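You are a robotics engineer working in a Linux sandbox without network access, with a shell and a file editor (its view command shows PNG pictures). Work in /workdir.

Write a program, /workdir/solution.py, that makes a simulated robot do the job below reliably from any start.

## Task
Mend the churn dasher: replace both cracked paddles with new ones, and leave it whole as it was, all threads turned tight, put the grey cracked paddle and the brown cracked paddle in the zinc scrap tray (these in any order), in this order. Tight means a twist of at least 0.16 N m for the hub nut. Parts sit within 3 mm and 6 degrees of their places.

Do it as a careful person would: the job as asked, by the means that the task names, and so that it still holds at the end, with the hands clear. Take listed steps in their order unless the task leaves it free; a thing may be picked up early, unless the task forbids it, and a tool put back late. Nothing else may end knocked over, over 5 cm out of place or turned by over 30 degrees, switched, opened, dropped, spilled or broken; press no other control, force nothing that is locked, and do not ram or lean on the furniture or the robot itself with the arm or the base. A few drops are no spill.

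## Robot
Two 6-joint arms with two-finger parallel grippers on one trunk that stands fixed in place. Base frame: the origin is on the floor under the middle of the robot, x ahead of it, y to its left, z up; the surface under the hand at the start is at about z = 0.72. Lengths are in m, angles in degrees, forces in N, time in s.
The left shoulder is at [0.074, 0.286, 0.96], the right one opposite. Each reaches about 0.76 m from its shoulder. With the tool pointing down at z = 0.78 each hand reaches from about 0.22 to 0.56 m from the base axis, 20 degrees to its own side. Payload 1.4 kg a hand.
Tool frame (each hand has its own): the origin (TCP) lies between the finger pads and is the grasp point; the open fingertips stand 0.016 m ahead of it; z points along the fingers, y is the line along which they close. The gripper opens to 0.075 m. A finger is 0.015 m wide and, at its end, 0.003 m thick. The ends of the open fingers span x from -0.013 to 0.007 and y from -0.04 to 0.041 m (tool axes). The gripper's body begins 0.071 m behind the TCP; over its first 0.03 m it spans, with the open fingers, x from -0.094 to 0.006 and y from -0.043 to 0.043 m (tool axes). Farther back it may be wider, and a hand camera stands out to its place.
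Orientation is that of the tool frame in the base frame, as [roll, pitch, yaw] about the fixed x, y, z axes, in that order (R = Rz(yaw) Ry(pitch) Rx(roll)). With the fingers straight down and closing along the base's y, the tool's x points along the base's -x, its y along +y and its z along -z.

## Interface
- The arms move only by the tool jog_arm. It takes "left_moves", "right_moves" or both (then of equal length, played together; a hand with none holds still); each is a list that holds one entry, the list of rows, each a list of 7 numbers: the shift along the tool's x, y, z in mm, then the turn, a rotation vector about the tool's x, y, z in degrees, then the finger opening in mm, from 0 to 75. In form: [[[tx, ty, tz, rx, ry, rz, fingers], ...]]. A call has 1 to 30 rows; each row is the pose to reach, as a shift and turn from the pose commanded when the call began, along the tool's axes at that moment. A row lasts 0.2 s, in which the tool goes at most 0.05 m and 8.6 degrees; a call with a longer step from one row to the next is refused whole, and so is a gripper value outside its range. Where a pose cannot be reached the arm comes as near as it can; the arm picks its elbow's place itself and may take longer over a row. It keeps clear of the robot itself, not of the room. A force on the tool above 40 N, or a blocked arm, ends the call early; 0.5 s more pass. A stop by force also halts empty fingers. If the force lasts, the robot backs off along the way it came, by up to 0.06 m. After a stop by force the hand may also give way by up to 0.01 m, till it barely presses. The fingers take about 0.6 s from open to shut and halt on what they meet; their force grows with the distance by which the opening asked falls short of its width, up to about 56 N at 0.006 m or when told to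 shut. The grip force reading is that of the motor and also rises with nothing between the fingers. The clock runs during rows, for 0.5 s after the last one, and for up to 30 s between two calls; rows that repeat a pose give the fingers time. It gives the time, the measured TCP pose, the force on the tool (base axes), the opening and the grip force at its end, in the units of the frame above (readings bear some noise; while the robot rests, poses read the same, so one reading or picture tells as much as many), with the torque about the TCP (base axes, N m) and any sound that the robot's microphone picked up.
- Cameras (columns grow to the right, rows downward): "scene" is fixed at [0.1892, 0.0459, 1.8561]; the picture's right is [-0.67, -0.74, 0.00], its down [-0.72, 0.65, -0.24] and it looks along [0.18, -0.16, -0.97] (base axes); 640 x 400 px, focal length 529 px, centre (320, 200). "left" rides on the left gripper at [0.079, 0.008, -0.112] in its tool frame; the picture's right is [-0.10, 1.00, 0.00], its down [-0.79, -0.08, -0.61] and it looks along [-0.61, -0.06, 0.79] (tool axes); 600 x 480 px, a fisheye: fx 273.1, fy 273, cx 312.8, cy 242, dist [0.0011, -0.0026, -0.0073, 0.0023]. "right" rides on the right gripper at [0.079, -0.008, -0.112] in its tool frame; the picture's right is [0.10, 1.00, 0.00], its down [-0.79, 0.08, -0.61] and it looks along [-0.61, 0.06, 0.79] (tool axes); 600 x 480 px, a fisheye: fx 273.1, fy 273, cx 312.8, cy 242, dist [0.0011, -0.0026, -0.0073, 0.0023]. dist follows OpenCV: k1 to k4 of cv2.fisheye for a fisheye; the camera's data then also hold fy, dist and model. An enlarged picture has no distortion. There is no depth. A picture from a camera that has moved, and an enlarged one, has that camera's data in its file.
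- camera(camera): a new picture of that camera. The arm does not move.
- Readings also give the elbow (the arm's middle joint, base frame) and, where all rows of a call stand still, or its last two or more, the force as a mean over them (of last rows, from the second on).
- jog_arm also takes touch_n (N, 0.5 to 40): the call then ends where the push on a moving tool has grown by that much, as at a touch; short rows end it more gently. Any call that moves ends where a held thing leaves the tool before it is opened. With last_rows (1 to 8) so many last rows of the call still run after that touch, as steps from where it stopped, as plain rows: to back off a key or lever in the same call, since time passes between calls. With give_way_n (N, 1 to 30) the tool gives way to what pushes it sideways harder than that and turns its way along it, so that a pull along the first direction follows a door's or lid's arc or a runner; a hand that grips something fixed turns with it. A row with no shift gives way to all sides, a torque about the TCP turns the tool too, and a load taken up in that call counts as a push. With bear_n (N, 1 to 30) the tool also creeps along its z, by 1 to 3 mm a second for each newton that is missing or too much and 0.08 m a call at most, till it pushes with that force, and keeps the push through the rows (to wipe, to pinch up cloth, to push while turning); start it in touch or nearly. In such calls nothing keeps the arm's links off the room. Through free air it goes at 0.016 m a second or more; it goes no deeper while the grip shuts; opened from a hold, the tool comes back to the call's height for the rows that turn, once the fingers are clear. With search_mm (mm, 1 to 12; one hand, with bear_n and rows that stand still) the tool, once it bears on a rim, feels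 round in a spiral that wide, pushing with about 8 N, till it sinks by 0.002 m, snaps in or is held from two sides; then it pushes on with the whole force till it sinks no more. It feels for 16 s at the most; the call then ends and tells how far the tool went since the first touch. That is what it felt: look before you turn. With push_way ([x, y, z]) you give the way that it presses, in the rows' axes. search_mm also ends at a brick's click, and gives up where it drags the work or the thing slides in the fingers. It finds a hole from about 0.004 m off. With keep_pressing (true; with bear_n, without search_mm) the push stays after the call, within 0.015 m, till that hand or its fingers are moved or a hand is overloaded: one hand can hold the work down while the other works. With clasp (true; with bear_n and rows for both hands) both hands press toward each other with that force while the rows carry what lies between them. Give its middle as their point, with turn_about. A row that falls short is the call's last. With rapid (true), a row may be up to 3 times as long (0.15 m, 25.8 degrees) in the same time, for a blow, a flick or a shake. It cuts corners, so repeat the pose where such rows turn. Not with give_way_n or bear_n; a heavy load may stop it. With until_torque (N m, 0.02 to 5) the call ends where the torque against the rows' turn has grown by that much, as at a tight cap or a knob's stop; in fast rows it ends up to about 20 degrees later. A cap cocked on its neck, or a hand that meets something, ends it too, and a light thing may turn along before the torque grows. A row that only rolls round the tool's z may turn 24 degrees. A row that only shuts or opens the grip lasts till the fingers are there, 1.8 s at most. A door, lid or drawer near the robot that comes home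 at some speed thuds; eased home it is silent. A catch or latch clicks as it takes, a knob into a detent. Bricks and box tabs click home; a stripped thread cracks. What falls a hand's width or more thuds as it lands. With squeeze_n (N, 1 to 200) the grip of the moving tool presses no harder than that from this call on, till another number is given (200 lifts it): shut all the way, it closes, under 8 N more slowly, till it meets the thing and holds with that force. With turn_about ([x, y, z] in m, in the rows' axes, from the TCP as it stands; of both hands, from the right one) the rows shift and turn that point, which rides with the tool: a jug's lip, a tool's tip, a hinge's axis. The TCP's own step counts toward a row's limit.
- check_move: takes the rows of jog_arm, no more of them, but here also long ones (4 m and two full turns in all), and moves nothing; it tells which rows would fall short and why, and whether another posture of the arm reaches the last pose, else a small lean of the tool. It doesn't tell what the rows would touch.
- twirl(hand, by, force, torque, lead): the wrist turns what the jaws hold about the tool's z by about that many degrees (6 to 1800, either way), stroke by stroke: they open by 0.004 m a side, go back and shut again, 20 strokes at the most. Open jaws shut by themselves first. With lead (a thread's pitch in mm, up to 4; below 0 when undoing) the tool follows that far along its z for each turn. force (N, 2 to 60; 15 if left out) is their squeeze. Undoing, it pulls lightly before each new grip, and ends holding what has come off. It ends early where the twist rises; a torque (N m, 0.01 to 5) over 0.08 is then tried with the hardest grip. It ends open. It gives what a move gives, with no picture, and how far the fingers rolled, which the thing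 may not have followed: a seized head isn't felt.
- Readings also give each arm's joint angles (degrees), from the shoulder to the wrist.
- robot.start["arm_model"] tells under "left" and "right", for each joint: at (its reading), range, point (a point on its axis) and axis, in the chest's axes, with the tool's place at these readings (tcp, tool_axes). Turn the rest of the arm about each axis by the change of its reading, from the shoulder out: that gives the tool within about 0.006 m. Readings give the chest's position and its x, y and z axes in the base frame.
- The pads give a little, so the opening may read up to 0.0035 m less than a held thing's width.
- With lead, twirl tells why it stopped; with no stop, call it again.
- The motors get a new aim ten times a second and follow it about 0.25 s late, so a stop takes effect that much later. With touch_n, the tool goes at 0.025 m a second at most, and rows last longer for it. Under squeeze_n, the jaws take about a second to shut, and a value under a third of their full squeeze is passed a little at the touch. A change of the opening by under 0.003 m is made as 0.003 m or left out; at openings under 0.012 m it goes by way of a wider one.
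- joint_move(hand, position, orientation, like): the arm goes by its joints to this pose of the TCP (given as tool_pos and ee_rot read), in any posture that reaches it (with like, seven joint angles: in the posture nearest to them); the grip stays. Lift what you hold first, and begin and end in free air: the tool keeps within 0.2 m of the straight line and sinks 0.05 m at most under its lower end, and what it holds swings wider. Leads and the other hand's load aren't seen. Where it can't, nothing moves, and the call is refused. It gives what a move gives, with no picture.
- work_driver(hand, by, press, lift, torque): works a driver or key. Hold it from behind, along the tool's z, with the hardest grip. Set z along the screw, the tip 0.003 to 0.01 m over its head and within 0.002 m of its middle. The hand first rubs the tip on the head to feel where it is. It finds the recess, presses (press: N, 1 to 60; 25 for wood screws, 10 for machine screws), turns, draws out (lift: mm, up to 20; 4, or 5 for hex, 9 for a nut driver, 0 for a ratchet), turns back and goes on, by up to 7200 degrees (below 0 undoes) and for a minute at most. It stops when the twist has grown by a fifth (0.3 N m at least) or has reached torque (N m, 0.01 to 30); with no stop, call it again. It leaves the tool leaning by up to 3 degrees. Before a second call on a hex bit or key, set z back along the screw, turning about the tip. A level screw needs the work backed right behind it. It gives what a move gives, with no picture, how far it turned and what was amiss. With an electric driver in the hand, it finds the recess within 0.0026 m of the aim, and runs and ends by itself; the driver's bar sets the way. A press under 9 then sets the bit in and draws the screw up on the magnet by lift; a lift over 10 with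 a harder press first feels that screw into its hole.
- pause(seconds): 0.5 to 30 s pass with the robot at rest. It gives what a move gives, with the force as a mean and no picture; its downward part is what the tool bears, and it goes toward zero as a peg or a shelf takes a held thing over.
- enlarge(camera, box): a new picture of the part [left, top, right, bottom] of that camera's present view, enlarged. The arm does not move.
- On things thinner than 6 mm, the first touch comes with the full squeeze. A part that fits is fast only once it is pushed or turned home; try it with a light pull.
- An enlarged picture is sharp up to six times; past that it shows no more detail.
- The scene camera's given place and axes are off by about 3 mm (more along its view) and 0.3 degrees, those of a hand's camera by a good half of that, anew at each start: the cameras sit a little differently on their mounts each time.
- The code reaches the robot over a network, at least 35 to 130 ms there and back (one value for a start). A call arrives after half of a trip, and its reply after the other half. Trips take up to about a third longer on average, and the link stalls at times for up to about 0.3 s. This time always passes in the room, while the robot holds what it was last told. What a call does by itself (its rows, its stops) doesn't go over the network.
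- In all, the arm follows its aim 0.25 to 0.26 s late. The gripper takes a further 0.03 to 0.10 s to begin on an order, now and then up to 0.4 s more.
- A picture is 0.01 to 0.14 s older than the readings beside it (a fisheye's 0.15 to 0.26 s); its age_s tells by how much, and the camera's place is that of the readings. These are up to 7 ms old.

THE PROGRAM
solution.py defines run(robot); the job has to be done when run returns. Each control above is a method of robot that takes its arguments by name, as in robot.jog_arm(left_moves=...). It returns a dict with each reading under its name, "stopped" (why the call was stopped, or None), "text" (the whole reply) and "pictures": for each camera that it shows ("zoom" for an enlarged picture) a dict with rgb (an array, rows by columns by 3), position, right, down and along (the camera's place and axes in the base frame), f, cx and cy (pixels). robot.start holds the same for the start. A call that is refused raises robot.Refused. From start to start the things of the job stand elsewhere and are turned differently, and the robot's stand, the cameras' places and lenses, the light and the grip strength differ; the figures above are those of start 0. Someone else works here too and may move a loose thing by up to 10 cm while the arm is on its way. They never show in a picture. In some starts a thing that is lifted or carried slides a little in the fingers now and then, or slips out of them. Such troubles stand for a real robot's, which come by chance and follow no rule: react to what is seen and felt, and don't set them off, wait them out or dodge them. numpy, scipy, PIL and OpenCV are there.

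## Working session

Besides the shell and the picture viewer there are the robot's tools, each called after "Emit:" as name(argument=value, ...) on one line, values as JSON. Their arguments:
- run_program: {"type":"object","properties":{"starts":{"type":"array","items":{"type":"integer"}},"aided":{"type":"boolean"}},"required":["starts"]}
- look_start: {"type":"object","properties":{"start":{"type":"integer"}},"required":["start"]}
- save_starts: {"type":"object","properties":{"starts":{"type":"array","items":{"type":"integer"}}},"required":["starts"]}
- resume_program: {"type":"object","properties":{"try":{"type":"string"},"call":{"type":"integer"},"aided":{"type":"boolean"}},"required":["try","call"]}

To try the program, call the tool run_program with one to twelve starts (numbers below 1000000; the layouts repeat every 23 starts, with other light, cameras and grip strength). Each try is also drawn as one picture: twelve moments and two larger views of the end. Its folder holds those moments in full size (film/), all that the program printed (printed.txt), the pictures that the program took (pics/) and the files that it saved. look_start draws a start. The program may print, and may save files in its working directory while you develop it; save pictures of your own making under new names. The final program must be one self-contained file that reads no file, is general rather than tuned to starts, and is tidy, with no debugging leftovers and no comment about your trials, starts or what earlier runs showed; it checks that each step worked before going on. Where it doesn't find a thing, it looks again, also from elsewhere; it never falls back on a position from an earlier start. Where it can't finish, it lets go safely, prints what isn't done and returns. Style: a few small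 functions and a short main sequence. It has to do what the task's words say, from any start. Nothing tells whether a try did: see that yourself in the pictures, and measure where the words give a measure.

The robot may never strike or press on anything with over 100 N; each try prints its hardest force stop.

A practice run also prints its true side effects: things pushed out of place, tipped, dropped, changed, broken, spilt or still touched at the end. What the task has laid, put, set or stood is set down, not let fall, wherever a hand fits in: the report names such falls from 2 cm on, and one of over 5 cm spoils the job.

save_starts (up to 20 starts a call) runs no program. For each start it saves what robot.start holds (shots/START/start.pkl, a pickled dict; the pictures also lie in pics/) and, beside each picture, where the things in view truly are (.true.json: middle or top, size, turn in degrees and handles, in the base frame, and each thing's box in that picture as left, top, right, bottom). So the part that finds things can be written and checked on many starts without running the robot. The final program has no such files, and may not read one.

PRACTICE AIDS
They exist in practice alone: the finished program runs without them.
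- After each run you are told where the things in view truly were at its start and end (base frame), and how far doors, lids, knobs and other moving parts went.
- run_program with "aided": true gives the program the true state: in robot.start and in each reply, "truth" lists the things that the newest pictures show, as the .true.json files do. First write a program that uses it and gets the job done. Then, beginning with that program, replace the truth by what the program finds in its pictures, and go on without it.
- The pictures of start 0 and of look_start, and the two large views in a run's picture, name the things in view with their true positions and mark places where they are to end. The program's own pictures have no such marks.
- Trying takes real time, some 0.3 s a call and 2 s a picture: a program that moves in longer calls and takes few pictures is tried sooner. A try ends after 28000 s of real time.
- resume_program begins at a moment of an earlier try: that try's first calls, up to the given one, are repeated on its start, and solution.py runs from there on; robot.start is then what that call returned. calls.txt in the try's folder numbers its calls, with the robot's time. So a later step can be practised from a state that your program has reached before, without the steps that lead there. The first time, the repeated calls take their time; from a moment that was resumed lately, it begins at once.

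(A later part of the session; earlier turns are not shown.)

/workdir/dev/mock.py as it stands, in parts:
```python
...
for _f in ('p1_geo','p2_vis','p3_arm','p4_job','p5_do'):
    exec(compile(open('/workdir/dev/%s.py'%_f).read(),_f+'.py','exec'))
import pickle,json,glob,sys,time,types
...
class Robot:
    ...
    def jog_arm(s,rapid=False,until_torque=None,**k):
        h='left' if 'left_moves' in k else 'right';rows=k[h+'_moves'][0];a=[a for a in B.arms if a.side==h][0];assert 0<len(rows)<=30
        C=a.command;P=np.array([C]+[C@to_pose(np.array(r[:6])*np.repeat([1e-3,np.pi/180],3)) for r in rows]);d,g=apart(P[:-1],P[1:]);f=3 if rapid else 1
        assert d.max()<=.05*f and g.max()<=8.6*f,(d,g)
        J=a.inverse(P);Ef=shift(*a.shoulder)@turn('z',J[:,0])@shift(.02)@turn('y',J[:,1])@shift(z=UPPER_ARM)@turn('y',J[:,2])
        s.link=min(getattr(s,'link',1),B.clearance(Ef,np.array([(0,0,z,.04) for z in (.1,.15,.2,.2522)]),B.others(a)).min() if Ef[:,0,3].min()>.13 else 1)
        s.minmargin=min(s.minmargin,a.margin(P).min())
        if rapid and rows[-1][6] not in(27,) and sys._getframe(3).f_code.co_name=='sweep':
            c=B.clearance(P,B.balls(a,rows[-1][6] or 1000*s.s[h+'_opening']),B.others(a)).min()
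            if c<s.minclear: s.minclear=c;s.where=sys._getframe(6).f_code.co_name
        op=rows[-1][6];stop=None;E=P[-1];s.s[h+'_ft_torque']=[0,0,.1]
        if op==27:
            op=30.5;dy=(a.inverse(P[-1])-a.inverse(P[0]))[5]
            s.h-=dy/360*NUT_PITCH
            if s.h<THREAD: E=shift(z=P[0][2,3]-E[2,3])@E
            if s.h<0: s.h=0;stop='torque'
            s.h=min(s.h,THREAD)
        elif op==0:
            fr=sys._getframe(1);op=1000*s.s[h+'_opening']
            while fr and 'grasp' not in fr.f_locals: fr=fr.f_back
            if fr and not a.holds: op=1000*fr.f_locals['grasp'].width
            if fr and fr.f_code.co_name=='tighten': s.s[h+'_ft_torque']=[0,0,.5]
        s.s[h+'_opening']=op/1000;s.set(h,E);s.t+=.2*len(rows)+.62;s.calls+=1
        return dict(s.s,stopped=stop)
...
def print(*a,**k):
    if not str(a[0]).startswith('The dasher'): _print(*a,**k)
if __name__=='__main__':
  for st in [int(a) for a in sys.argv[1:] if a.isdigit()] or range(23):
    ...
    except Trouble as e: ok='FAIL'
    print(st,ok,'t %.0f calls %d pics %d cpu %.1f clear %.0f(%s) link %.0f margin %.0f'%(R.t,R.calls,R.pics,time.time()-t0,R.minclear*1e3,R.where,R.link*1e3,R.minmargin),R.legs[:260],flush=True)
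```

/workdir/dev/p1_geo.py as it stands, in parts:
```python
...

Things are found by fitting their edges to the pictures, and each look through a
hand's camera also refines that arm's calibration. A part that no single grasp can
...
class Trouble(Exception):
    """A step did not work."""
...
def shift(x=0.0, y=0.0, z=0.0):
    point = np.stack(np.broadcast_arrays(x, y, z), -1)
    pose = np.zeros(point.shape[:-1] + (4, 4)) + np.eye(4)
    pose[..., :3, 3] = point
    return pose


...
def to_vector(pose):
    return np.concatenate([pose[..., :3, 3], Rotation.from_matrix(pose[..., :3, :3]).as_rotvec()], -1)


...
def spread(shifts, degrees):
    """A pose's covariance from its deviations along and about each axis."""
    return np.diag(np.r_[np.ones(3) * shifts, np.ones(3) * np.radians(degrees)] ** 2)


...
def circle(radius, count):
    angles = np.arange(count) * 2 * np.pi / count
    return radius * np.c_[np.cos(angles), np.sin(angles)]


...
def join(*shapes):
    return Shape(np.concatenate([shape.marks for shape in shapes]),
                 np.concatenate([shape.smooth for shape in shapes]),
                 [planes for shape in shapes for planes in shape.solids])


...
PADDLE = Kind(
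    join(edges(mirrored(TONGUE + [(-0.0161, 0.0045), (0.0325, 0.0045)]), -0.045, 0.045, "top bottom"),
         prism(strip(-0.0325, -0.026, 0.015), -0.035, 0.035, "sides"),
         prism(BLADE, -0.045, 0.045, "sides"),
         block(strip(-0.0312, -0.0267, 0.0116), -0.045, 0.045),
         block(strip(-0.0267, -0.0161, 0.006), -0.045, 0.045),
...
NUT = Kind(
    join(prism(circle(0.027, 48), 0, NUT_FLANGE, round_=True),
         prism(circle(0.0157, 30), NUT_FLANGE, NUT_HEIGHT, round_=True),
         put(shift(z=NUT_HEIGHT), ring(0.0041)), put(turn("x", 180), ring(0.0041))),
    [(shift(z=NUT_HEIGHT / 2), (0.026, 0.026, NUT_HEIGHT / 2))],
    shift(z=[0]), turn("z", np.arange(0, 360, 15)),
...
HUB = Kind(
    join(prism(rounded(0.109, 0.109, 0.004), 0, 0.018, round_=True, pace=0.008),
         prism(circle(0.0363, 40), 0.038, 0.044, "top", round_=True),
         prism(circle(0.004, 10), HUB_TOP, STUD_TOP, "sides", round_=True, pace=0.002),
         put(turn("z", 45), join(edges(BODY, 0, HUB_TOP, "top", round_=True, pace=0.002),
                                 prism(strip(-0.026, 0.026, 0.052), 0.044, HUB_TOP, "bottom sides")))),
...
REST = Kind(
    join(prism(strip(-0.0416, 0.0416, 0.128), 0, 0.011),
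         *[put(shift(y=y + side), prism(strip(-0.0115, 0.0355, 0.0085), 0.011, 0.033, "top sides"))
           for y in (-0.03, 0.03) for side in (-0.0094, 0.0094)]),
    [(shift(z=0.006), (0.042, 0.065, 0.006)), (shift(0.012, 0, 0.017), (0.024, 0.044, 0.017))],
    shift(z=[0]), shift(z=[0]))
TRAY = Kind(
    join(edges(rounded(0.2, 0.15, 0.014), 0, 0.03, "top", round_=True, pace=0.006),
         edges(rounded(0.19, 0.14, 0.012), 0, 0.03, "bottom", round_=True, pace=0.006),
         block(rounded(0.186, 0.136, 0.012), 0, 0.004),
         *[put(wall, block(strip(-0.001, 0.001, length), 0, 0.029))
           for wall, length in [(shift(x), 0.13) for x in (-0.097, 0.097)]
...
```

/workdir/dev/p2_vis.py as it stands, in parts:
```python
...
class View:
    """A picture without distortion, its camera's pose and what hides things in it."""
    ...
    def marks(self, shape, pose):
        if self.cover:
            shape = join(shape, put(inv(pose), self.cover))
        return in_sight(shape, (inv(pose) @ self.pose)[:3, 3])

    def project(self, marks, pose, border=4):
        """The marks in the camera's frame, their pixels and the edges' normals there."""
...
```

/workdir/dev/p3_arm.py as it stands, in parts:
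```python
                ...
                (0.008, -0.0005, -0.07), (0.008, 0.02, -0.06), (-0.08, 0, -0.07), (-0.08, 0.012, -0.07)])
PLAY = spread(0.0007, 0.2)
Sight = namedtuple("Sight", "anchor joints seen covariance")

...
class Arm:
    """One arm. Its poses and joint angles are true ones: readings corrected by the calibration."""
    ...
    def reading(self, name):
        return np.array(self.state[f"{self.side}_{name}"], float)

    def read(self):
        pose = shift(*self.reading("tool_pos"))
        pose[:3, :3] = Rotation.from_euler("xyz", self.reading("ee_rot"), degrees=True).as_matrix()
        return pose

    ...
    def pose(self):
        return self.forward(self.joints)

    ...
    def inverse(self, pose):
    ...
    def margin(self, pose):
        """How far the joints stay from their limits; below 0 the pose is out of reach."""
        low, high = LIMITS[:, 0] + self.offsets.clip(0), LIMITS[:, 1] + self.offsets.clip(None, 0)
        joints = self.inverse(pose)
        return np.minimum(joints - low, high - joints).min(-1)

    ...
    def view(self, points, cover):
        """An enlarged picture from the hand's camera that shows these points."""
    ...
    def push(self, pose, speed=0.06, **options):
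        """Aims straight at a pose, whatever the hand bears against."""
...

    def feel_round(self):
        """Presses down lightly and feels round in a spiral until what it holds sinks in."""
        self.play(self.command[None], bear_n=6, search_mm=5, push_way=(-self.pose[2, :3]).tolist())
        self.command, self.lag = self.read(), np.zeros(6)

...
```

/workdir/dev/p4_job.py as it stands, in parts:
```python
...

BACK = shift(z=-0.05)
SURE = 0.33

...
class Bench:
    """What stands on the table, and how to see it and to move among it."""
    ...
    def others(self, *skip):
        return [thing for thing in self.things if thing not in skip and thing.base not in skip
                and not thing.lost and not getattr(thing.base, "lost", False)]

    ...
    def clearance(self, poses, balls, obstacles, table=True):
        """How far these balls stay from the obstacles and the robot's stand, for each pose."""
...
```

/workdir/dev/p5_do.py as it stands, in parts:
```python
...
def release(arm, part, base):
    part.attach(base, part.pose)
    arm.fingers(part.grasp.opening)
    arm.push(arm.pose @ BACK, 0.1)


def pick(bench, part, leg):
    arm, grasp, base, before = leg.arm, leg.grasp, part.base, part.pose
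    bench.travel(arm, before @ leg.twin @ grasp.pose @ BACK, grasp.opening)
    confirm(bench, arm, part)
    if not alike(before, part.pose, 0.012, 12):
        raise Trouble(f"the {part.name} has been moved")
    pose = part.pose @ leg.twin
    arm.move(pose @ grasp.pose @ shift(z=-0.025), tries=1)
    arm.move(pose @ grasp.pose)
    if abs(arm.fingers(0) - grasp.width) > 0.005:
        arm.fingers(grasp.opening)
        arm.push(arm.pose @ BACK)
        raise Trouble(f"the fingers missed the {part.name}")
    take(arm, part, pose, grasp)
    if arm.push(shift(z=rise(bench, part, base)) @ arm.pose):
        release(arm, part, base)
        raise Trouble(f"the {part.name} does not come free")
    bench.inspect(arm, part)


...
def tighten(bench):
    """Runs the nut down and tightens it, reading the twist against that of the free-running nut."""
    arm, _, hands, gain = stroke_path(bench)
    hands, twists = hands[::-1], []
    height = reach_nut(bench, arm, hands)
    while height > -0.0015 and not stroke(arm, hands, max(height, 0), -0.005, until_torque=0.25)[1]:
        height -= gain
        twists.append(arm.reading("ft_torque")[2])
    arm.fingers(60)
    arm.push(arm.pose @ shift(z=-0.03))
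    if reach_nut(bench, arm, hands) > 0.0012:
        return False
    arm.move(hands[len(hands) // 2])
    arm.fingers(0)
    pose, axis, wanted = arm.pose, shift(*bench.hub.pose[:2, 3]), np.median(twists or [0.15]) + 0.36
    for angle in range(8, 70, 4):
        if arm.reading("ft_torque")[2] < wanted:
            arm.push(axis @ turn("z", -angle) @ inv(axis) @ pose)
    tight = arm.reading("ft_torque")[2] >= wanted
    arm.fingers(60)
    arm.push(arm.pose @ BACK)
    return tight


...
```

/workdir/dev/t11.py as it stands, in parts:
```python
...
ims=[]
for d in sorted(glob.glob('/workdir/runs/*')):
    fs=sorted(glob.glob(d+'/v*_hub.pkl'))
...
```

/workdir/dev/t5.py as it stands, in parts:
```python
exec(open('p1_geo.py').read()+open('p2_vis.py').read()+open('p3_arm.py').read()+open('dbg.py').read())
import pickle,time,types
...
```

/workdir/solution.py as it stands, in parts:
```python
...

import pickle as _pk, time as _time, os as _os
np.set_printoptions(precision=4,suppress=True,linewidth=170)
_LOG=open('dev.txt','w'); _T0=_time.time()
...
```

```bash
cd /workdir/dev; python3 - <<'E'
def sub(f,a,b,n=1):
    s=open(f).read(); assert s.count(a)>=1,(f,a); open(f,'w').write(s.replace(a,b) if n==0 else s.replace(a,b,n))
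sub('p3_arm.py','''    def feel_round(self):''','''    def back_off(self):
        """Draws the hand back along its fingers or, where that is out of reach, upward."""
        ways = [self.pose @ BACK, *shift(z=[0.04, 0.03, 0.02]) @ self.pose]
        self.push(next((way for way in ways if self.margin(way) > 0), ways[-1]), 0.1)

    def feel_round(self):''')
sub('p3_arm.py','PLAY = spread(0.0007, 0.2)','PLAY = spread(0.0007, 0.2)\nBACK = shift(z=-0.05)')
sub('p4_job.py','BACK = shift(z=-0.05)\n','')
sub('p5_do.py','arm.push(arm.pose @ BACK, 0.1)','arm.back_off()')
sub('p5_do.py','arm.push(arm.pose @ BACK)','arm.back_off()',0)
sub('p5_do.py','arm.push(arm.pose @ shift(z=-0.03))','arm.back_off()')
sub('mock.py',"s.s[h+'_ft_torque']=[0,0,.1]","s.s[h+'_ft_torque']=[0,0,.5 if op==0 and s.h==0 else .1]")
sub('mock.py',"B.clearance(Ef,np.array([(0,0,z,.04) for z in (.1,.15,.2,.2522)]),B.others(a)).min() if Ef[:,0,3].min()>.13 else 1","B.clearance(Ef,np.array([(0,0,z,.04) for z in (.1,.15,.2,.2522)]),B.others(a)).min()")
sub('mock.py',"exec(compile(open('/workdir/dev/%s.py'%_f).read(),","exec(compile(open('/workdir/dev/%s.py'%_f).read().replace('points[..., 0] - 0.13','points[..., 0] - (0.13 if __import__(\"sys\")._getframe(1).f_code.co_name!=\"jog_arm\" else -1)'),")
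E
time python3 mock.py 2>&1 | cut -c1-220
```

```text
0  t 338 calls 168 pics 62 cpu 4.4 clear 10(set_down) link 82 margin 2 huR9 crR8 crR8 neL9 neR8 neL9 neR8 huR9 crR4 crR6^ 
1  t 337 calls 168 pics 62 cpu 3.9 clear 10(set_down) link 77 margin 8 huR9 crR8 crR8 neL9 neR8 neL9 neR8 huR9 crR4 crR4 
2  t 346 calls 170 pics 62 cpu 3.9 clear 9(clear_away) link 96 margin 3 huR9 crR8 crR8 neL9 neR8 neL9 neR8 huR9 crL4 crR4 
3  t 345 calls 170 pics 62 cpu 6.9 clear 5(clear_away) link 83 margin 8 huR9 crR9 crR8 neL9 neR8 neL9 neR8 huR9 crR4 crR3 
4  t 349 calls 170 pics 62 cpu 4.2 clear 10(set_down) link 88 margin 8 huR9 crR8 crR8 neL9 neR8 neL9 neR8 huR9 crL4 crR4 
5  t 343 calls 168 pics 62 cpu 3.8 clear 10(set_down) link 79 margin 2 huR9 crR8 crR8 neL9 neR8 neL9 neR8 huR9 crR4 crR7^ 
6  t 343 calls 168 pics 62 cpu 3.8 clear 10(set_down) link 64 margin 3 huR9 crR8 crR8 neL8 neR8 neL9 neR8 huR9 crR4 crR4 
7  t 342 calls 168 pics 62 cpu 3.4 clear 5(clear_away) link 64 margin 2 huR9 crR8 crR8 neL9 neR8 neL9 neR8 huR9 crR4 crR1 
8  t 339 calls 168 pics 62 cpu 3.3 clear 10(set_down) link 70 margin 2 huR9 crR8 crR8 neL9 neR8 neL9 neR8 huR9 crR4 crR6^ 
9  t 346 calls 170 pics 62 cpu 3.7 clear 10(set_down) link 73 margin 6 huR9 crR8 crR8 neL9 neR8 neL9 neR8 huR9 crR4 crR4 
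10  t 347 calls 168 pics 62 cpu 4.1 clear 10(set_down) link 74 margin 6 huR9 crR8 crR8 neL9 neR8 neL9 neR8 huR9 crR4 crR4 
11  t 358 calls 184 pics 62 cpu 3.6 clear 10(set_down) link 56 margin 0 huR9 crR8 crR8 neL9 neR8 neL9 neR8 huR9 crR4 crR4 
12  t 347 calls 170 pics 62 cpu 3.1 clear 10(set_down) link 74 margin 6 huR9 crR8 crR8 neL9 neR8 neL9 neR8 huR9 crR4 crR7^ 
13  t 357 calls 173 pics 62 cpu 3.0 clear 4(set_down) link 69 margin 1 huR9 crR8 crL7 neL9 neR8 neL9 neR7 huR9 crL4 crL6^ 
14  t 346 calls 168 pics 62 cpu 3.5 clear 10(set_down) link 87 margin 0 huR9 crR8 crR8 neL8 neR8 neL9 neR8 huR9 crR4 crR7^ 
15  t 359 calls 174 pics 62 cpu 3.3 clear 3(set_down) link 69 margin 1 huR9 crR8 crL7 neL9 neR8 neL9 neR7 huR9 crL4 crL5^ 
16  t 344 calls 169 pics 62 cpu 3.8 clear 4(set_down) link 56 margin 8 huR9 crR8 crR7 neL9 neR8 neL9 neR8 huR9 crR4 crR4 
17  t 364 calls 185 pics 62 cpu 4.4 clear 10(set_down) link 96 margin -0 huR9 crR8 crR8 neL9 neR8 neL9 neR8 huR9 crR4 crL7^ 
18  t 343 calls 168 pics 62 cpu 3.9 clear 10(set_down) link 64 margin 3 huR9 crR8 crR8 neL9 neR8 neL9 neR8 huR9 crR4 crR4 
19  t 346 calls 168 pics 62 cpu 4.8 clear 10(set_down) link 74 margin 6 huR9 crR8 crR8 neL9 neR8 neL9 neR8 huR9 crR4 crR7^ 
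20  t 352 calls 172 pics 62 cpu 4.5 clear 10(set_down) link 81 margin 1 huR9 crR8 crR8 neL9 neR8 neL9 neR7 huR9 crR4 crR7^ 
21  t 343 calls 168 pics 62 cpu 4.8 clear 10(set_down) link 74 margin 6 huR9 crR8 crR8 neL9 neR8 neL9 neR8 huR9 crR4 crR6^ 
22  t 365 calls 176 pics 62 cpu 6.6 clear 10(set_down) link 78 margin 1 huR9 crR8 crL7 neL9 neR8 neL9 neR7 huR9 crL4 crR7^ 
real	1m36.649s
user	1m23.686s
sys	0m0.665s
```

```bash
cd /workdir/dev; cat > rec.py <<'E'


import pickle as _pk, traceback as _tb
MAX_TROUBLES, MAX_TIME, STOP_AT = 3, 520, None
class _Abort(Exception): pass
def _strip(r):
    r = dict(r)
    if r.get('pictures'): r['pictures'] = {n: dict(p, rgb=p['rgb'].shape) for n, p in r['pictures'].items()}
    return r
class _Rec:
    def __init__(s, robot):
        s._r, s.start, s.Refused, s.log, s.t, s.troubles = robot, robot.start, robot.Refused, [('start', {}, _strip(robot.start))], 0, 0
    def __getattr__(s, name):
        def call(**k):
            if s.t > MAX_TIME or s.troubles > MAX_TROUBLES or (STOP_AT and len(s.log) > STOP_AT): raise _Abort()
            try: r = getattr(s._r, name)(**k)
            except s.Refused as e:
                s.log.append((name, k, str(e))); print('REFUSED', str(e)[:200]); s.troubles += 1; raise
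            s.log.append((name, k, _strip(r))); s.t = r.get('time_s', s.t)
            return r
        return call
_run = run
def run(robot):
    rec = _Rec(robot)
    def note(self, *a):
        Exception.__init__(self, *a); rec.troubles += 1; print('!', len(rec.log), round(rec.t), *a)
    Trouble.__init__ = note
    try: _run(rec)
    except _Abort: print('aborted')
    except Exception: print(_tb.format_exc()[-600:])
    print('calls', len(rec.log), 't', rec.t)
    _pk.dump(rec.log, open('rec.pkl', 'wb'))
E
cat > build.sh <<'E'
#!/bin/sh
cd /workdir/dev; cat p1_geo.py p2_vis.py p3_arm.py p4_job.py p5_do.py "$@" > ../solution.py; python3 -m py_compile ../solution.py && echo built
E
cat > rp.py <<'E'
# offline replay of a recorded try: python3 rp.py RUN [-dev] ; writes RUN/log.txt, RUN/ov/*.jpg
import sys,os,pickle,glob,time,copy
D=glob.glob('/workdir/runs/'+sys.argv[1]+'*')[0]
src=''.join(open('/workdir/dev/%s.py'%f).read() for f in('p1_geo','p2_vis','p3_arm','p4_job','p5_do')) if '-dev' in sys.argv else open(D+'/solution.py').read()
src=src.split('\nimport pickle as _pk')[0]
exec(compile(src,'sol','exec'))
np.set_printoptions(precision=2,suppress=True,linewidth=200)
LOG=pickle.load(open(D+'/rec.pkl','rb'));OUT=open(D+'/log.txt','w');os.makedirs(D+'/ov',exist_ok=True)
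def L(*a): print(*a,file=OUT,flush=True)
def fmt(T):
    e=Rotation.from_matrix(T[:3,:3]).as_euler('xyz',degrees=True); return '[%.1f %.1f %.1f|%.1f %.1f %.1f]'%(*T[:3,3]*1e3,*e)
def fv(T):
    v=to_vector(T); return '(%.1f %.1f %.1f|%.1f %.1f %.1f)'%(*v[:3]*1e3,*np.degrees(v[3:]))
def wd(A,B):
    return '(%.1f %.1f %.1f|%.1f %.1f %.1f)'%(*(B[:3,3]-A[:3,3])*1e3,*np.degrees(Rotation.from_matrix(B[:3,:3]@A[:3,:3].T).as_rotvec()))
class End(Exception): pass
class Robot:
    class Refused(Exception): pass
    def __init__(s): s.i=0;s.start=s.load(0);s.truth=s.start.get('truth',[]);s.pic=None
    def load(s,i):
        r=copy.copy(LOG[i][2])
        if isinstance(r,str): raise s.Refused(r)
        if r.get('pictures'): r['pictures']={n:dict(p,rgb=cv2.imread(D+'/pics/%03d_%s.png'%(i and i+1,n))[:,:,::-1].copy()) for n,p in r['pictures'].items()}
        return r
    def __getattr__(s,name):
        def call(**k):
            if s.i+1>=len(LOG) or LOG[s.i+1][0]!=name: raise End('end at %d of %d (%s)'%(s.i,len(LOG),name))
            s.i+=1;r=s.load(s.i);s.truth=r.get('truth',s.truth)
            if r.get('pictures'): s.pic=r['pictures'].get('zoom')
            return r
        return call
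R=Robot()
def tru(thing,pose=None):
    P=thing.pose if pose is None else pose;c=(P@shift(z=.012 if thing.kind is NUT else .075 if thing.kind is HUB else .015 if thing.kind is TRAY else .0165 if thing.kind is REST else 0))[:3,3]
    key={id(NUT):'hub nut',id(HUB):'dasher hub',id(TRAY):'tray',id(REST):'rest',id(PADDLE):'paddle'}[id(thing.kind)]
    t=[t for t in R.truth if key in t['name'] and 'centre' in t and (key=='rest' or 'rest' not in t['name'])]
    if not t: return ''
    t=min(t,key=lambda t:norm(t['centre']-c));yaw=np.degrees(np.arctan2(P[1,0],P[0,0]))
    return 'TRUE-EST %s yaw %s/%.0f tilt %s/%.0f'%(((t['centre']-c)*1e3).round(0),t.get('yaw'),yaw,t.get('tilt'),np.degrees(np.arccos(P[2,2].clip(-1,1))))
def draw(view,items,z=1.3):
    im=cv2.resize((255*(view.rgb[:,:,::-1]/255.)**.6).astype(np.uint8),None,fx=z,fy=z,interpolation=cv2.INTER_CUBIC)
    for (s,T),col in zip(items,[(0,255,0),(0,255,255),(255,0,255),(255,255,0)]*5):
        for a in view.project(view.marks(s,T),T)[1]: cv2.circle(im,tuple(np.round(((a+.5)*z-.5)*8).astype(int)),7,col,-1,cv2.LINE_AA,3)
    return im
FITS=[];_fit=View.fit
def fit(self,shape,pose,prior,*a):
    f=_fit(self,shape,pose,prior,*a);FITS.append((R.i,self,self.pose.copy(),shape,pose,prior,f));return f
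View.fit=fit
def flush(tag,thing=None):
    out=''
    for i in sorted({f[0] for f in FITS}):
        fs=[f for f in FITS if f[0]==i];_,v,vp,shape,start,prior,f=max(fs,key=lambda f:f[6].score);keepp=v.pose;v.pose=vp
        im=draw(v,[(shape,f.pose)]);cv2.putText(im,'%d %s %.2f'%(i,tag,f.score),(5,22),0,.7,(0,255,255),2);cv2.imwrite(D+'/ov/%03d_%s.jpg'%(i,tag.replace(' ','_')),im)
        pickle.dump(dict(pic=D+'/pics/%03d_zoom.png'%(i+1),f=v.focal,c=v.centre,pose=vp,cover=v.cover and tuple(v.cover),shape=tuple(shape),start=fs[0][4],prior=prior,fit=f.pose,score=f.score,truth=R.truth,kind=thing and thing.name),open(D+'/ov/%03d_%s.pkl'%(i,tag.replace(' ','_')),'wb'))
        v.pose=keepp;out+=' #%d %s n%d d%s'%(i,np.array(sorted({round(x[6].score,2) for x in fs})[::-1][:3]),len(v.marks(shape,f.pose)),wd(fs[0][4],f.pose))
    FITS.clear();return out
def wrap(name):
    g=getattr(Bench,name)
    def w(self,*a,**k):
        thing=[x for x in a if isinstance(x,Thing)][0];r='raised';t0=time.time()
        try: r=g(self,*a,**k);return r
        finally:
            dt=time.time()-t0
            L(' ',name.upper(),thing.name,flush(name+' '+thing.name,thing),'=> %.1f'%(r*1e3) if isinstance(r,float) else 'NONE' if name=='look' and r is None else 'raised' if r=='raised' else '',tru(thing) if thing.place is not None else '','cpu %.1f'%dt,
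              'off %s mount %s'%(a[0].offsets.round(1),fv(inv(a[0].given_mount)@a[0].mount)) if name=='look' and thing.kind in(HUB,REST) else fmt(thing.pose) if name=='find' and thing.place is not None else '')
    setattr(Bench,name,w)
for n in('look','gauge','inspect','find'): wrap(n)
JOG=[];_play=Arm.play
def play(self,aims,opening=None,**o):
    c0,r0=self.command,self.read();who=[];f=sys._getframe(1)
    while f.f_code.co_name not in('persist','run','<module>'): who.append(f.f_code.co_name);f=f.f_back
    try: return _play(self,aims,opening,**o)
    finally:
        s=self.state;JOG.append(dict(i=R.i,side=self.side,cmd=self.inverse(np.r_[c0[None],aims]),q0=self.inverse(r0),q1=self.inverse(self.read()),F=self.reading('force'),M=self.reading('ft_torque'),who=who,stop=s['stopped'],holds=self.holds,opt=o))
        held=[t for t in B.things if t.base is self]
        L(R.i,'%.1f'%s['time_s'],self.side[0],'<'.join(w for w in who if w not in('w','play','push','follow','sweep','swing','advance'))[:34],len(aims),fmt(self.pose),'lag',wd(aims[-1],self.read()),'F',self.reading('force').round(0),'Mz %.2f'%self.reading('ft_torque')[2],'op %.1f'%(1e3*self.reading('opening')),s['stopped'] or '',s.get('sound') or '',tru(held[0]) if held else tru(B.nut) if 'stroke' in who or 'tighten' in who else '')
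Arm.play=play
_bi=Bench.__init__
def bi(s,r):
    global B;_bi(s,r);B=s
Bench.__init__=bi
def tinit(s,*a): Exception.__init__(s,*a);L('!!!',*a)
Trouble.__init__=tinit
_persist=persist
def persist(bench,step,*a):
    L('=====',step.__name__,*a,'at call',R.i);return _persist(bench,step,*a)
if __name__=='__main__':
    try: run(R)
    except End as e: L(e)
    pickle.dump(JOG,open(D+'/jog.pkl','wb'))
E
./build.sh rec.py
```

```text
built
```

Emit:
run_program(starts=[3,11], aided=true)

```text
start 3: the program ran to its end; ended at 422 s after 251 calls; force stops 0; side effects: none; picture: runs/011_start3/film.png
truly, at the start (base frame, m): paddle middle [0.539, 0.236, 0.777], turned -23.0 degrees; paddle middle [0.487, -0.262, 0.809], turned -45.0 degrees; paddle middle [0.487, -0.198, 0.809], turned 45.0 degrees; paddle middle [0.516, 0.18, 0.777], turned -23.0 degrees; hub nut middle [0.455, -0.23, 0.866], turned -90.0 degrees; cracked paddle middle [0.423, -0.262, 0.809], turned -135.0 degrees; cracked paddle middle [0.423, -0.198, 0.809], turned 135.0 degrees; scrap tray top [0.315, -0.016, 0.724], turned -143.0 degrees; paddle rest middle [0.527, 0.208, 0.737], turned -113.0 degrees; dasher hub middle [0.455, -0.23, 0.795], turned -90.0 degrees
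truly, at the end (base frame, m): paddle middle [0.423, -0.199, 0.809], turned 135.0 degrees; paddle middle [0.487, -0.262, 0.809], turned -45.0 degrees; paddle middle [0.487, -0.198, 0.809], turned 45.0 degrees; paddle middle [0.423, -0.261, 0.809], turned -135.0 degrees; hub nut middle [0.455, -0.23, 0.865], turned 135.0 degrees; cracked paddle middle [0.588, -0.381, 0.765], turned 149.0 degrees; cracked paddle middle [0.341, -0.348, 0.765], turned 150.0 degrees; scrap tray top [0.315, -0.016, 0.724], turned -143.0 degrees; dasher hub middle [0.455, -0.23, 0.795], turned -90.0 degrees; zinc scrap tray middle [0.315, -0.016, 0.735], turned -143.0 degrees; paddle rest middle [0.527, 0.207, 0.737], turned -113.0 degrees
! 109 175 the new paddle has been moved
! 153 234 the new paddle has been moved
! 247 407 the brown paddle is not where it was
! 252 422 the brown paddle is not where it was
aborted
calls 252 t 421.7

start 11: the program ran to its end; ended at 114 s after 64 calls; force stops 1, the hardest at 40 N; side effects: none; picture: runs/011_start11/film.png
truly, at the start (base frame, m): paddle middle [0.52, 0.263, 0.777], turned 31.0 degrees; paddle middle [0.587, -0.312, 0.809], turned -45.0 degrees; paddle middle [0.587, -0.248, 0.809], turned 45.0 degrees; paddle middle [0.552, 0.212, 0.777], turned 31.0 degrees; hub nut middle [0.555, -0.28, 0.866], turned -90.0 degrees; cracked paddle middle [0.523, -0.312, 0.809], turned -135.0 degrees; cracked paddle middle [0.523, -0.248, 0.809], turned 135.0 degrees; scrap tray top [0.463, -0.068, 0.724], turned 152.0 degrees; paddle rest middle [0.536, 0.237, 0.737], turned -59.0 degrees
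truly, at the end (base frame, m): paddle middle [0.52, 0.263, 0.777], turned 31.0 degrees; paddle middle [0.573, -0.317, 0.809], turned -62.0 degrees; paddle middle [0.589, -0.252, 0.809], turned 33.0 degrees; paddle middle [0.552, 0.212, 0.777], turned 31.0 degrees; hub nut middle [0.551, -0.277, 0.873], turned -155.0 degrees; cracked paddle middle [0.512, -0.3, 0.809], turned -150.0 degrees; cracked paddle middle [0.527, -0.238, 0.809], turned 122.0 degrees; scrap tray top [0.463, -0.068, 0.724], turned 152.0 degrees; dasher hub middle [0.551, -0.277, 0.795], turned -104.0 degrees; zinc scrap tray middle [0.463, -0.068, 0.735], turned 152.0 degrees
! 59 108 the fingers lost the nut
! 61 111 the dasher is not where it was
! 63 112 the dasher is not where it was
! 65 114 the dasher is not where it was
aborted
calls 65 t 114.2
```

```bash
cd /workdir/dev; (python3 rp.py 011_start11 & python3 rp.py 011_start3; wait); cut -c1-260 ../runs/011_start11/log.txt
```

```text
===== pick_out_cracked at call 2
  FIND dasher  #3 [0.28 0.27 0.26] n896 d(3.6 -0.1 0.9|-1.2 0.1 -2.6) #4 [0.21 0.11 0.  ] n899 d(-1.9 2.9 -0.9|1.3 0.4 20.8) raised  cpu 3.3 [ WARN:0@2.975] global loadsave.cpp:275 findDecoder imread_('/workdir/runs/011_start3/pics/006_zoom.png'): can't open/read file: check file path/integrity
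Traceback (most recent call last):
  File "/workdir/dev/rp.py", line 88, in <module>
    try: run(R)
         ~~~^^^
  File "sol", line 1194, in run
  File "/workdir/dev/rp.py", line 86, in persist
    L('=====',step.__name__,*a,'at call',R.i);return _persist(bench,step,*a)
                                                     ~~~~~~~~^^^^^^^^^^^^^^^
  File "sol", line 1159, in persist
  File "/workdir/dev/rp.py", line 61, in w
    try: r=g(self,*a,**k);return r
           ~^^^^^^^^^^^^^
  File "sol", line 801, in find
  File "sol", line 772, in from_above
  File "sol", line 271, in enlarged
  File "/workdir/dev/rp.py", line 28, in call
    s.i+=1;r=s.load(s.i);s.truth=r.get('truth',s.truth)
             ~~~~~~^^^^^
  File "/workdir/dev/rp.py", line 23, in load
    if r.get('pictures'): r['pictures']={n:dict(p,rgb=cv2.imread(D+'/pics/%03d_%s.png'%(i and i+1,n))[:,:,::-1].copy()) for n,p in r['pictures'].items()}
                                                      ~~~~~~~~~~~~~~~~~~~~~~~~~~~~~~~~~~~~~~~~~~~~~~~^^^^^^^^^^
TypeError: 'NoneType' object is not subscriptable
[ WARN:0@3.874] global loadsave.cpp:275 findDecoder imread_('/workdir/runs/011_start11/pics/006_zoom.png'): can't open/read file: check file path/integrity
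Traceback (most recent call last):
  File "/workdir/dev/rp.py", line 88, in <module>
    try: run(R)
         ~~~^^^
  File "sol", line 1194, in run
  File "/workdir/dev/rp.py", line 86, in persist
    L('=====',step.__name__,*a,'at call',R.i);return _persist(bench,step,*a)
                                                     ~~~~~~~~^^^^^^^^^^^^^^^
  File "sol", line 1159, in persist
  File "/workdir/dev/rp.py", line 61, in w
    try: r=g(self,*a,**k);return r
           ~^^^^^^^^^^^^^
  File "sol", line 801, in find
  File "sol", line 772, in from_above
  File "sol", line 271, in enlarged
  File "/workdir/dev/rp.py", line 28, in call
    s.i+=1;r=s.load(s.i);s.truth=r.get('truth',s.truth)
             ~~~~~~^^^^^
  File "/workdir/dev/rp.py", line 23, in load
    if r.get('pictures'): r['pictures']={n:dict(p,rgb=cv2.imread(D+'/pics/%03d_%s.png'%(i and i+1,n))[:,:,::-1].copy()) for n,p in r['pictures'].items()}
                                                      ~~~~~~~~~~~~~~~~~~~~~~~~~~~~~~~~~~~~~~~~~~~~~~~^^^^^^^^^^
TypeError: 'NoneType' object is not subscriptable
```

View /workdir/runs/011_start11/film.png

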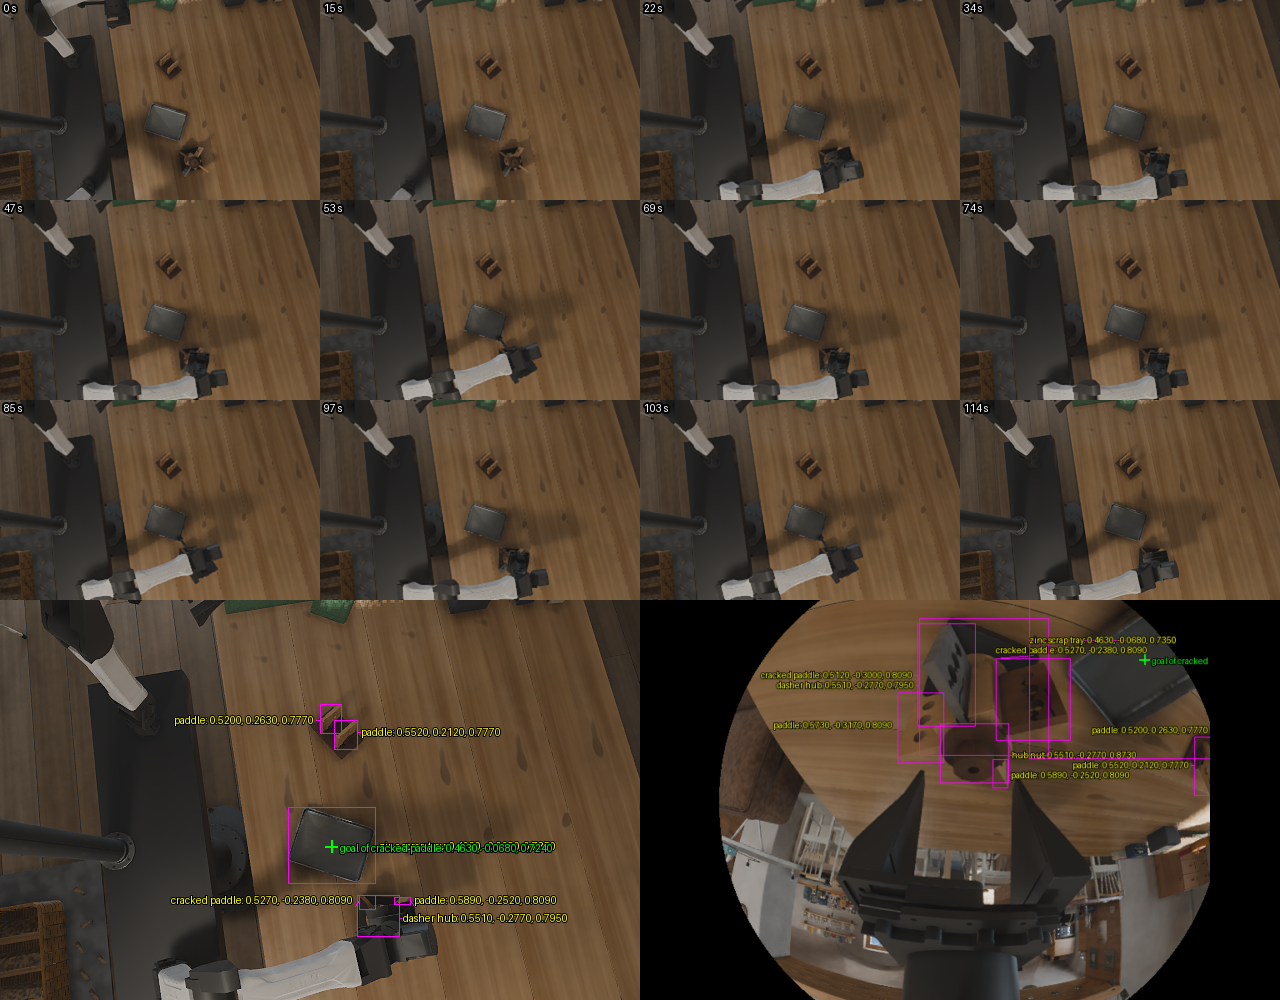

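```bash
cd /workdir/dev; ls ../runs/011_start11/pics | grep png | tr '\n' ' '; head -20 ../runs/011_start11/calls.txt | tr '\n' ';'; python3 - <<'E'
import pickle
L=pickle.load(open('/workdir/runs/011_start11/rec.pkl','rb'))
print([(i,l[0],list(l[2].get('pictures') or [])) for i,l in enumerate(L) if l[0]!='jog_arm'])
E
ls -la --time-style=full-iso ../runs/011_start11/film.png ../runs/011_start3/film.png
```

```text
000_left.png 000_right.png 000_scene.png 003_zoom.png 004_zoom.png 005_zoom.png 007_zoom.png 008_zoom.png 009_zoom.png 012_zoom.png 015_zoom.png 017_zoom.png 020_zoom.png 021_zoom.png 077_zoom.png 079_zoom.png 081_zoom.png 1 1.0 s joint_move;2 2.1 s joint_move;3 2.2 s enlarge;4 4.5 s enlarge;5 5.4 s enlarge;6 7.5 s enlarge;7 7.9 s enlarge;8 14.8 s enlarge;9 19.3 s jog_arm;10 19.4 s enlarge;11 22.1 s jog_arm;12 22.2 s enlarge;13 24.7 s jog_arm;14 24.8 s enlarge;15 27.5 s jog_arm;16 27.6 s enlarge;17 28.2 s enlarge;18 29.7 s jog_arm;19 31.1 s jog_arm;20 31.9 s jog_arm;[(0, 'start', ['scene', 'right', 'left']), (1, 'joint_move', []), (2, 'joint_move', []), (3, 'enlarge', ['zoom']), (4, 'enlarge', ['zoom']), (5, 'enlarge', ['zoom']), (6, 'enlarge', ['zoom']), (7, 'enlarge', ['zoom']), (8, 'enlarge', ['zoom']), (10, 'enlarge', ['zoom']), (12, 'enlarge', ['zoom']), (14, 'enlarge', ['zoom']), (16, 'enlarge', ['zoom']), (17, 'enlarge', ['zoom']), (60, 'enlarge', ['zoom']), (62, 'enlarge', ['zoom']), (64, 'enlarge', ['zoom'])]
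-rw-r--r-- 1 agent agent 1269065 1970-01-01 00:00:00.000000000 +0000 ../runs/011_start11/film.png
-rw-r--r-- 1 agent agent 1242865 1970-01-01 00:00:00.000000000 +0000 ../runs/011_start3/film.png
```

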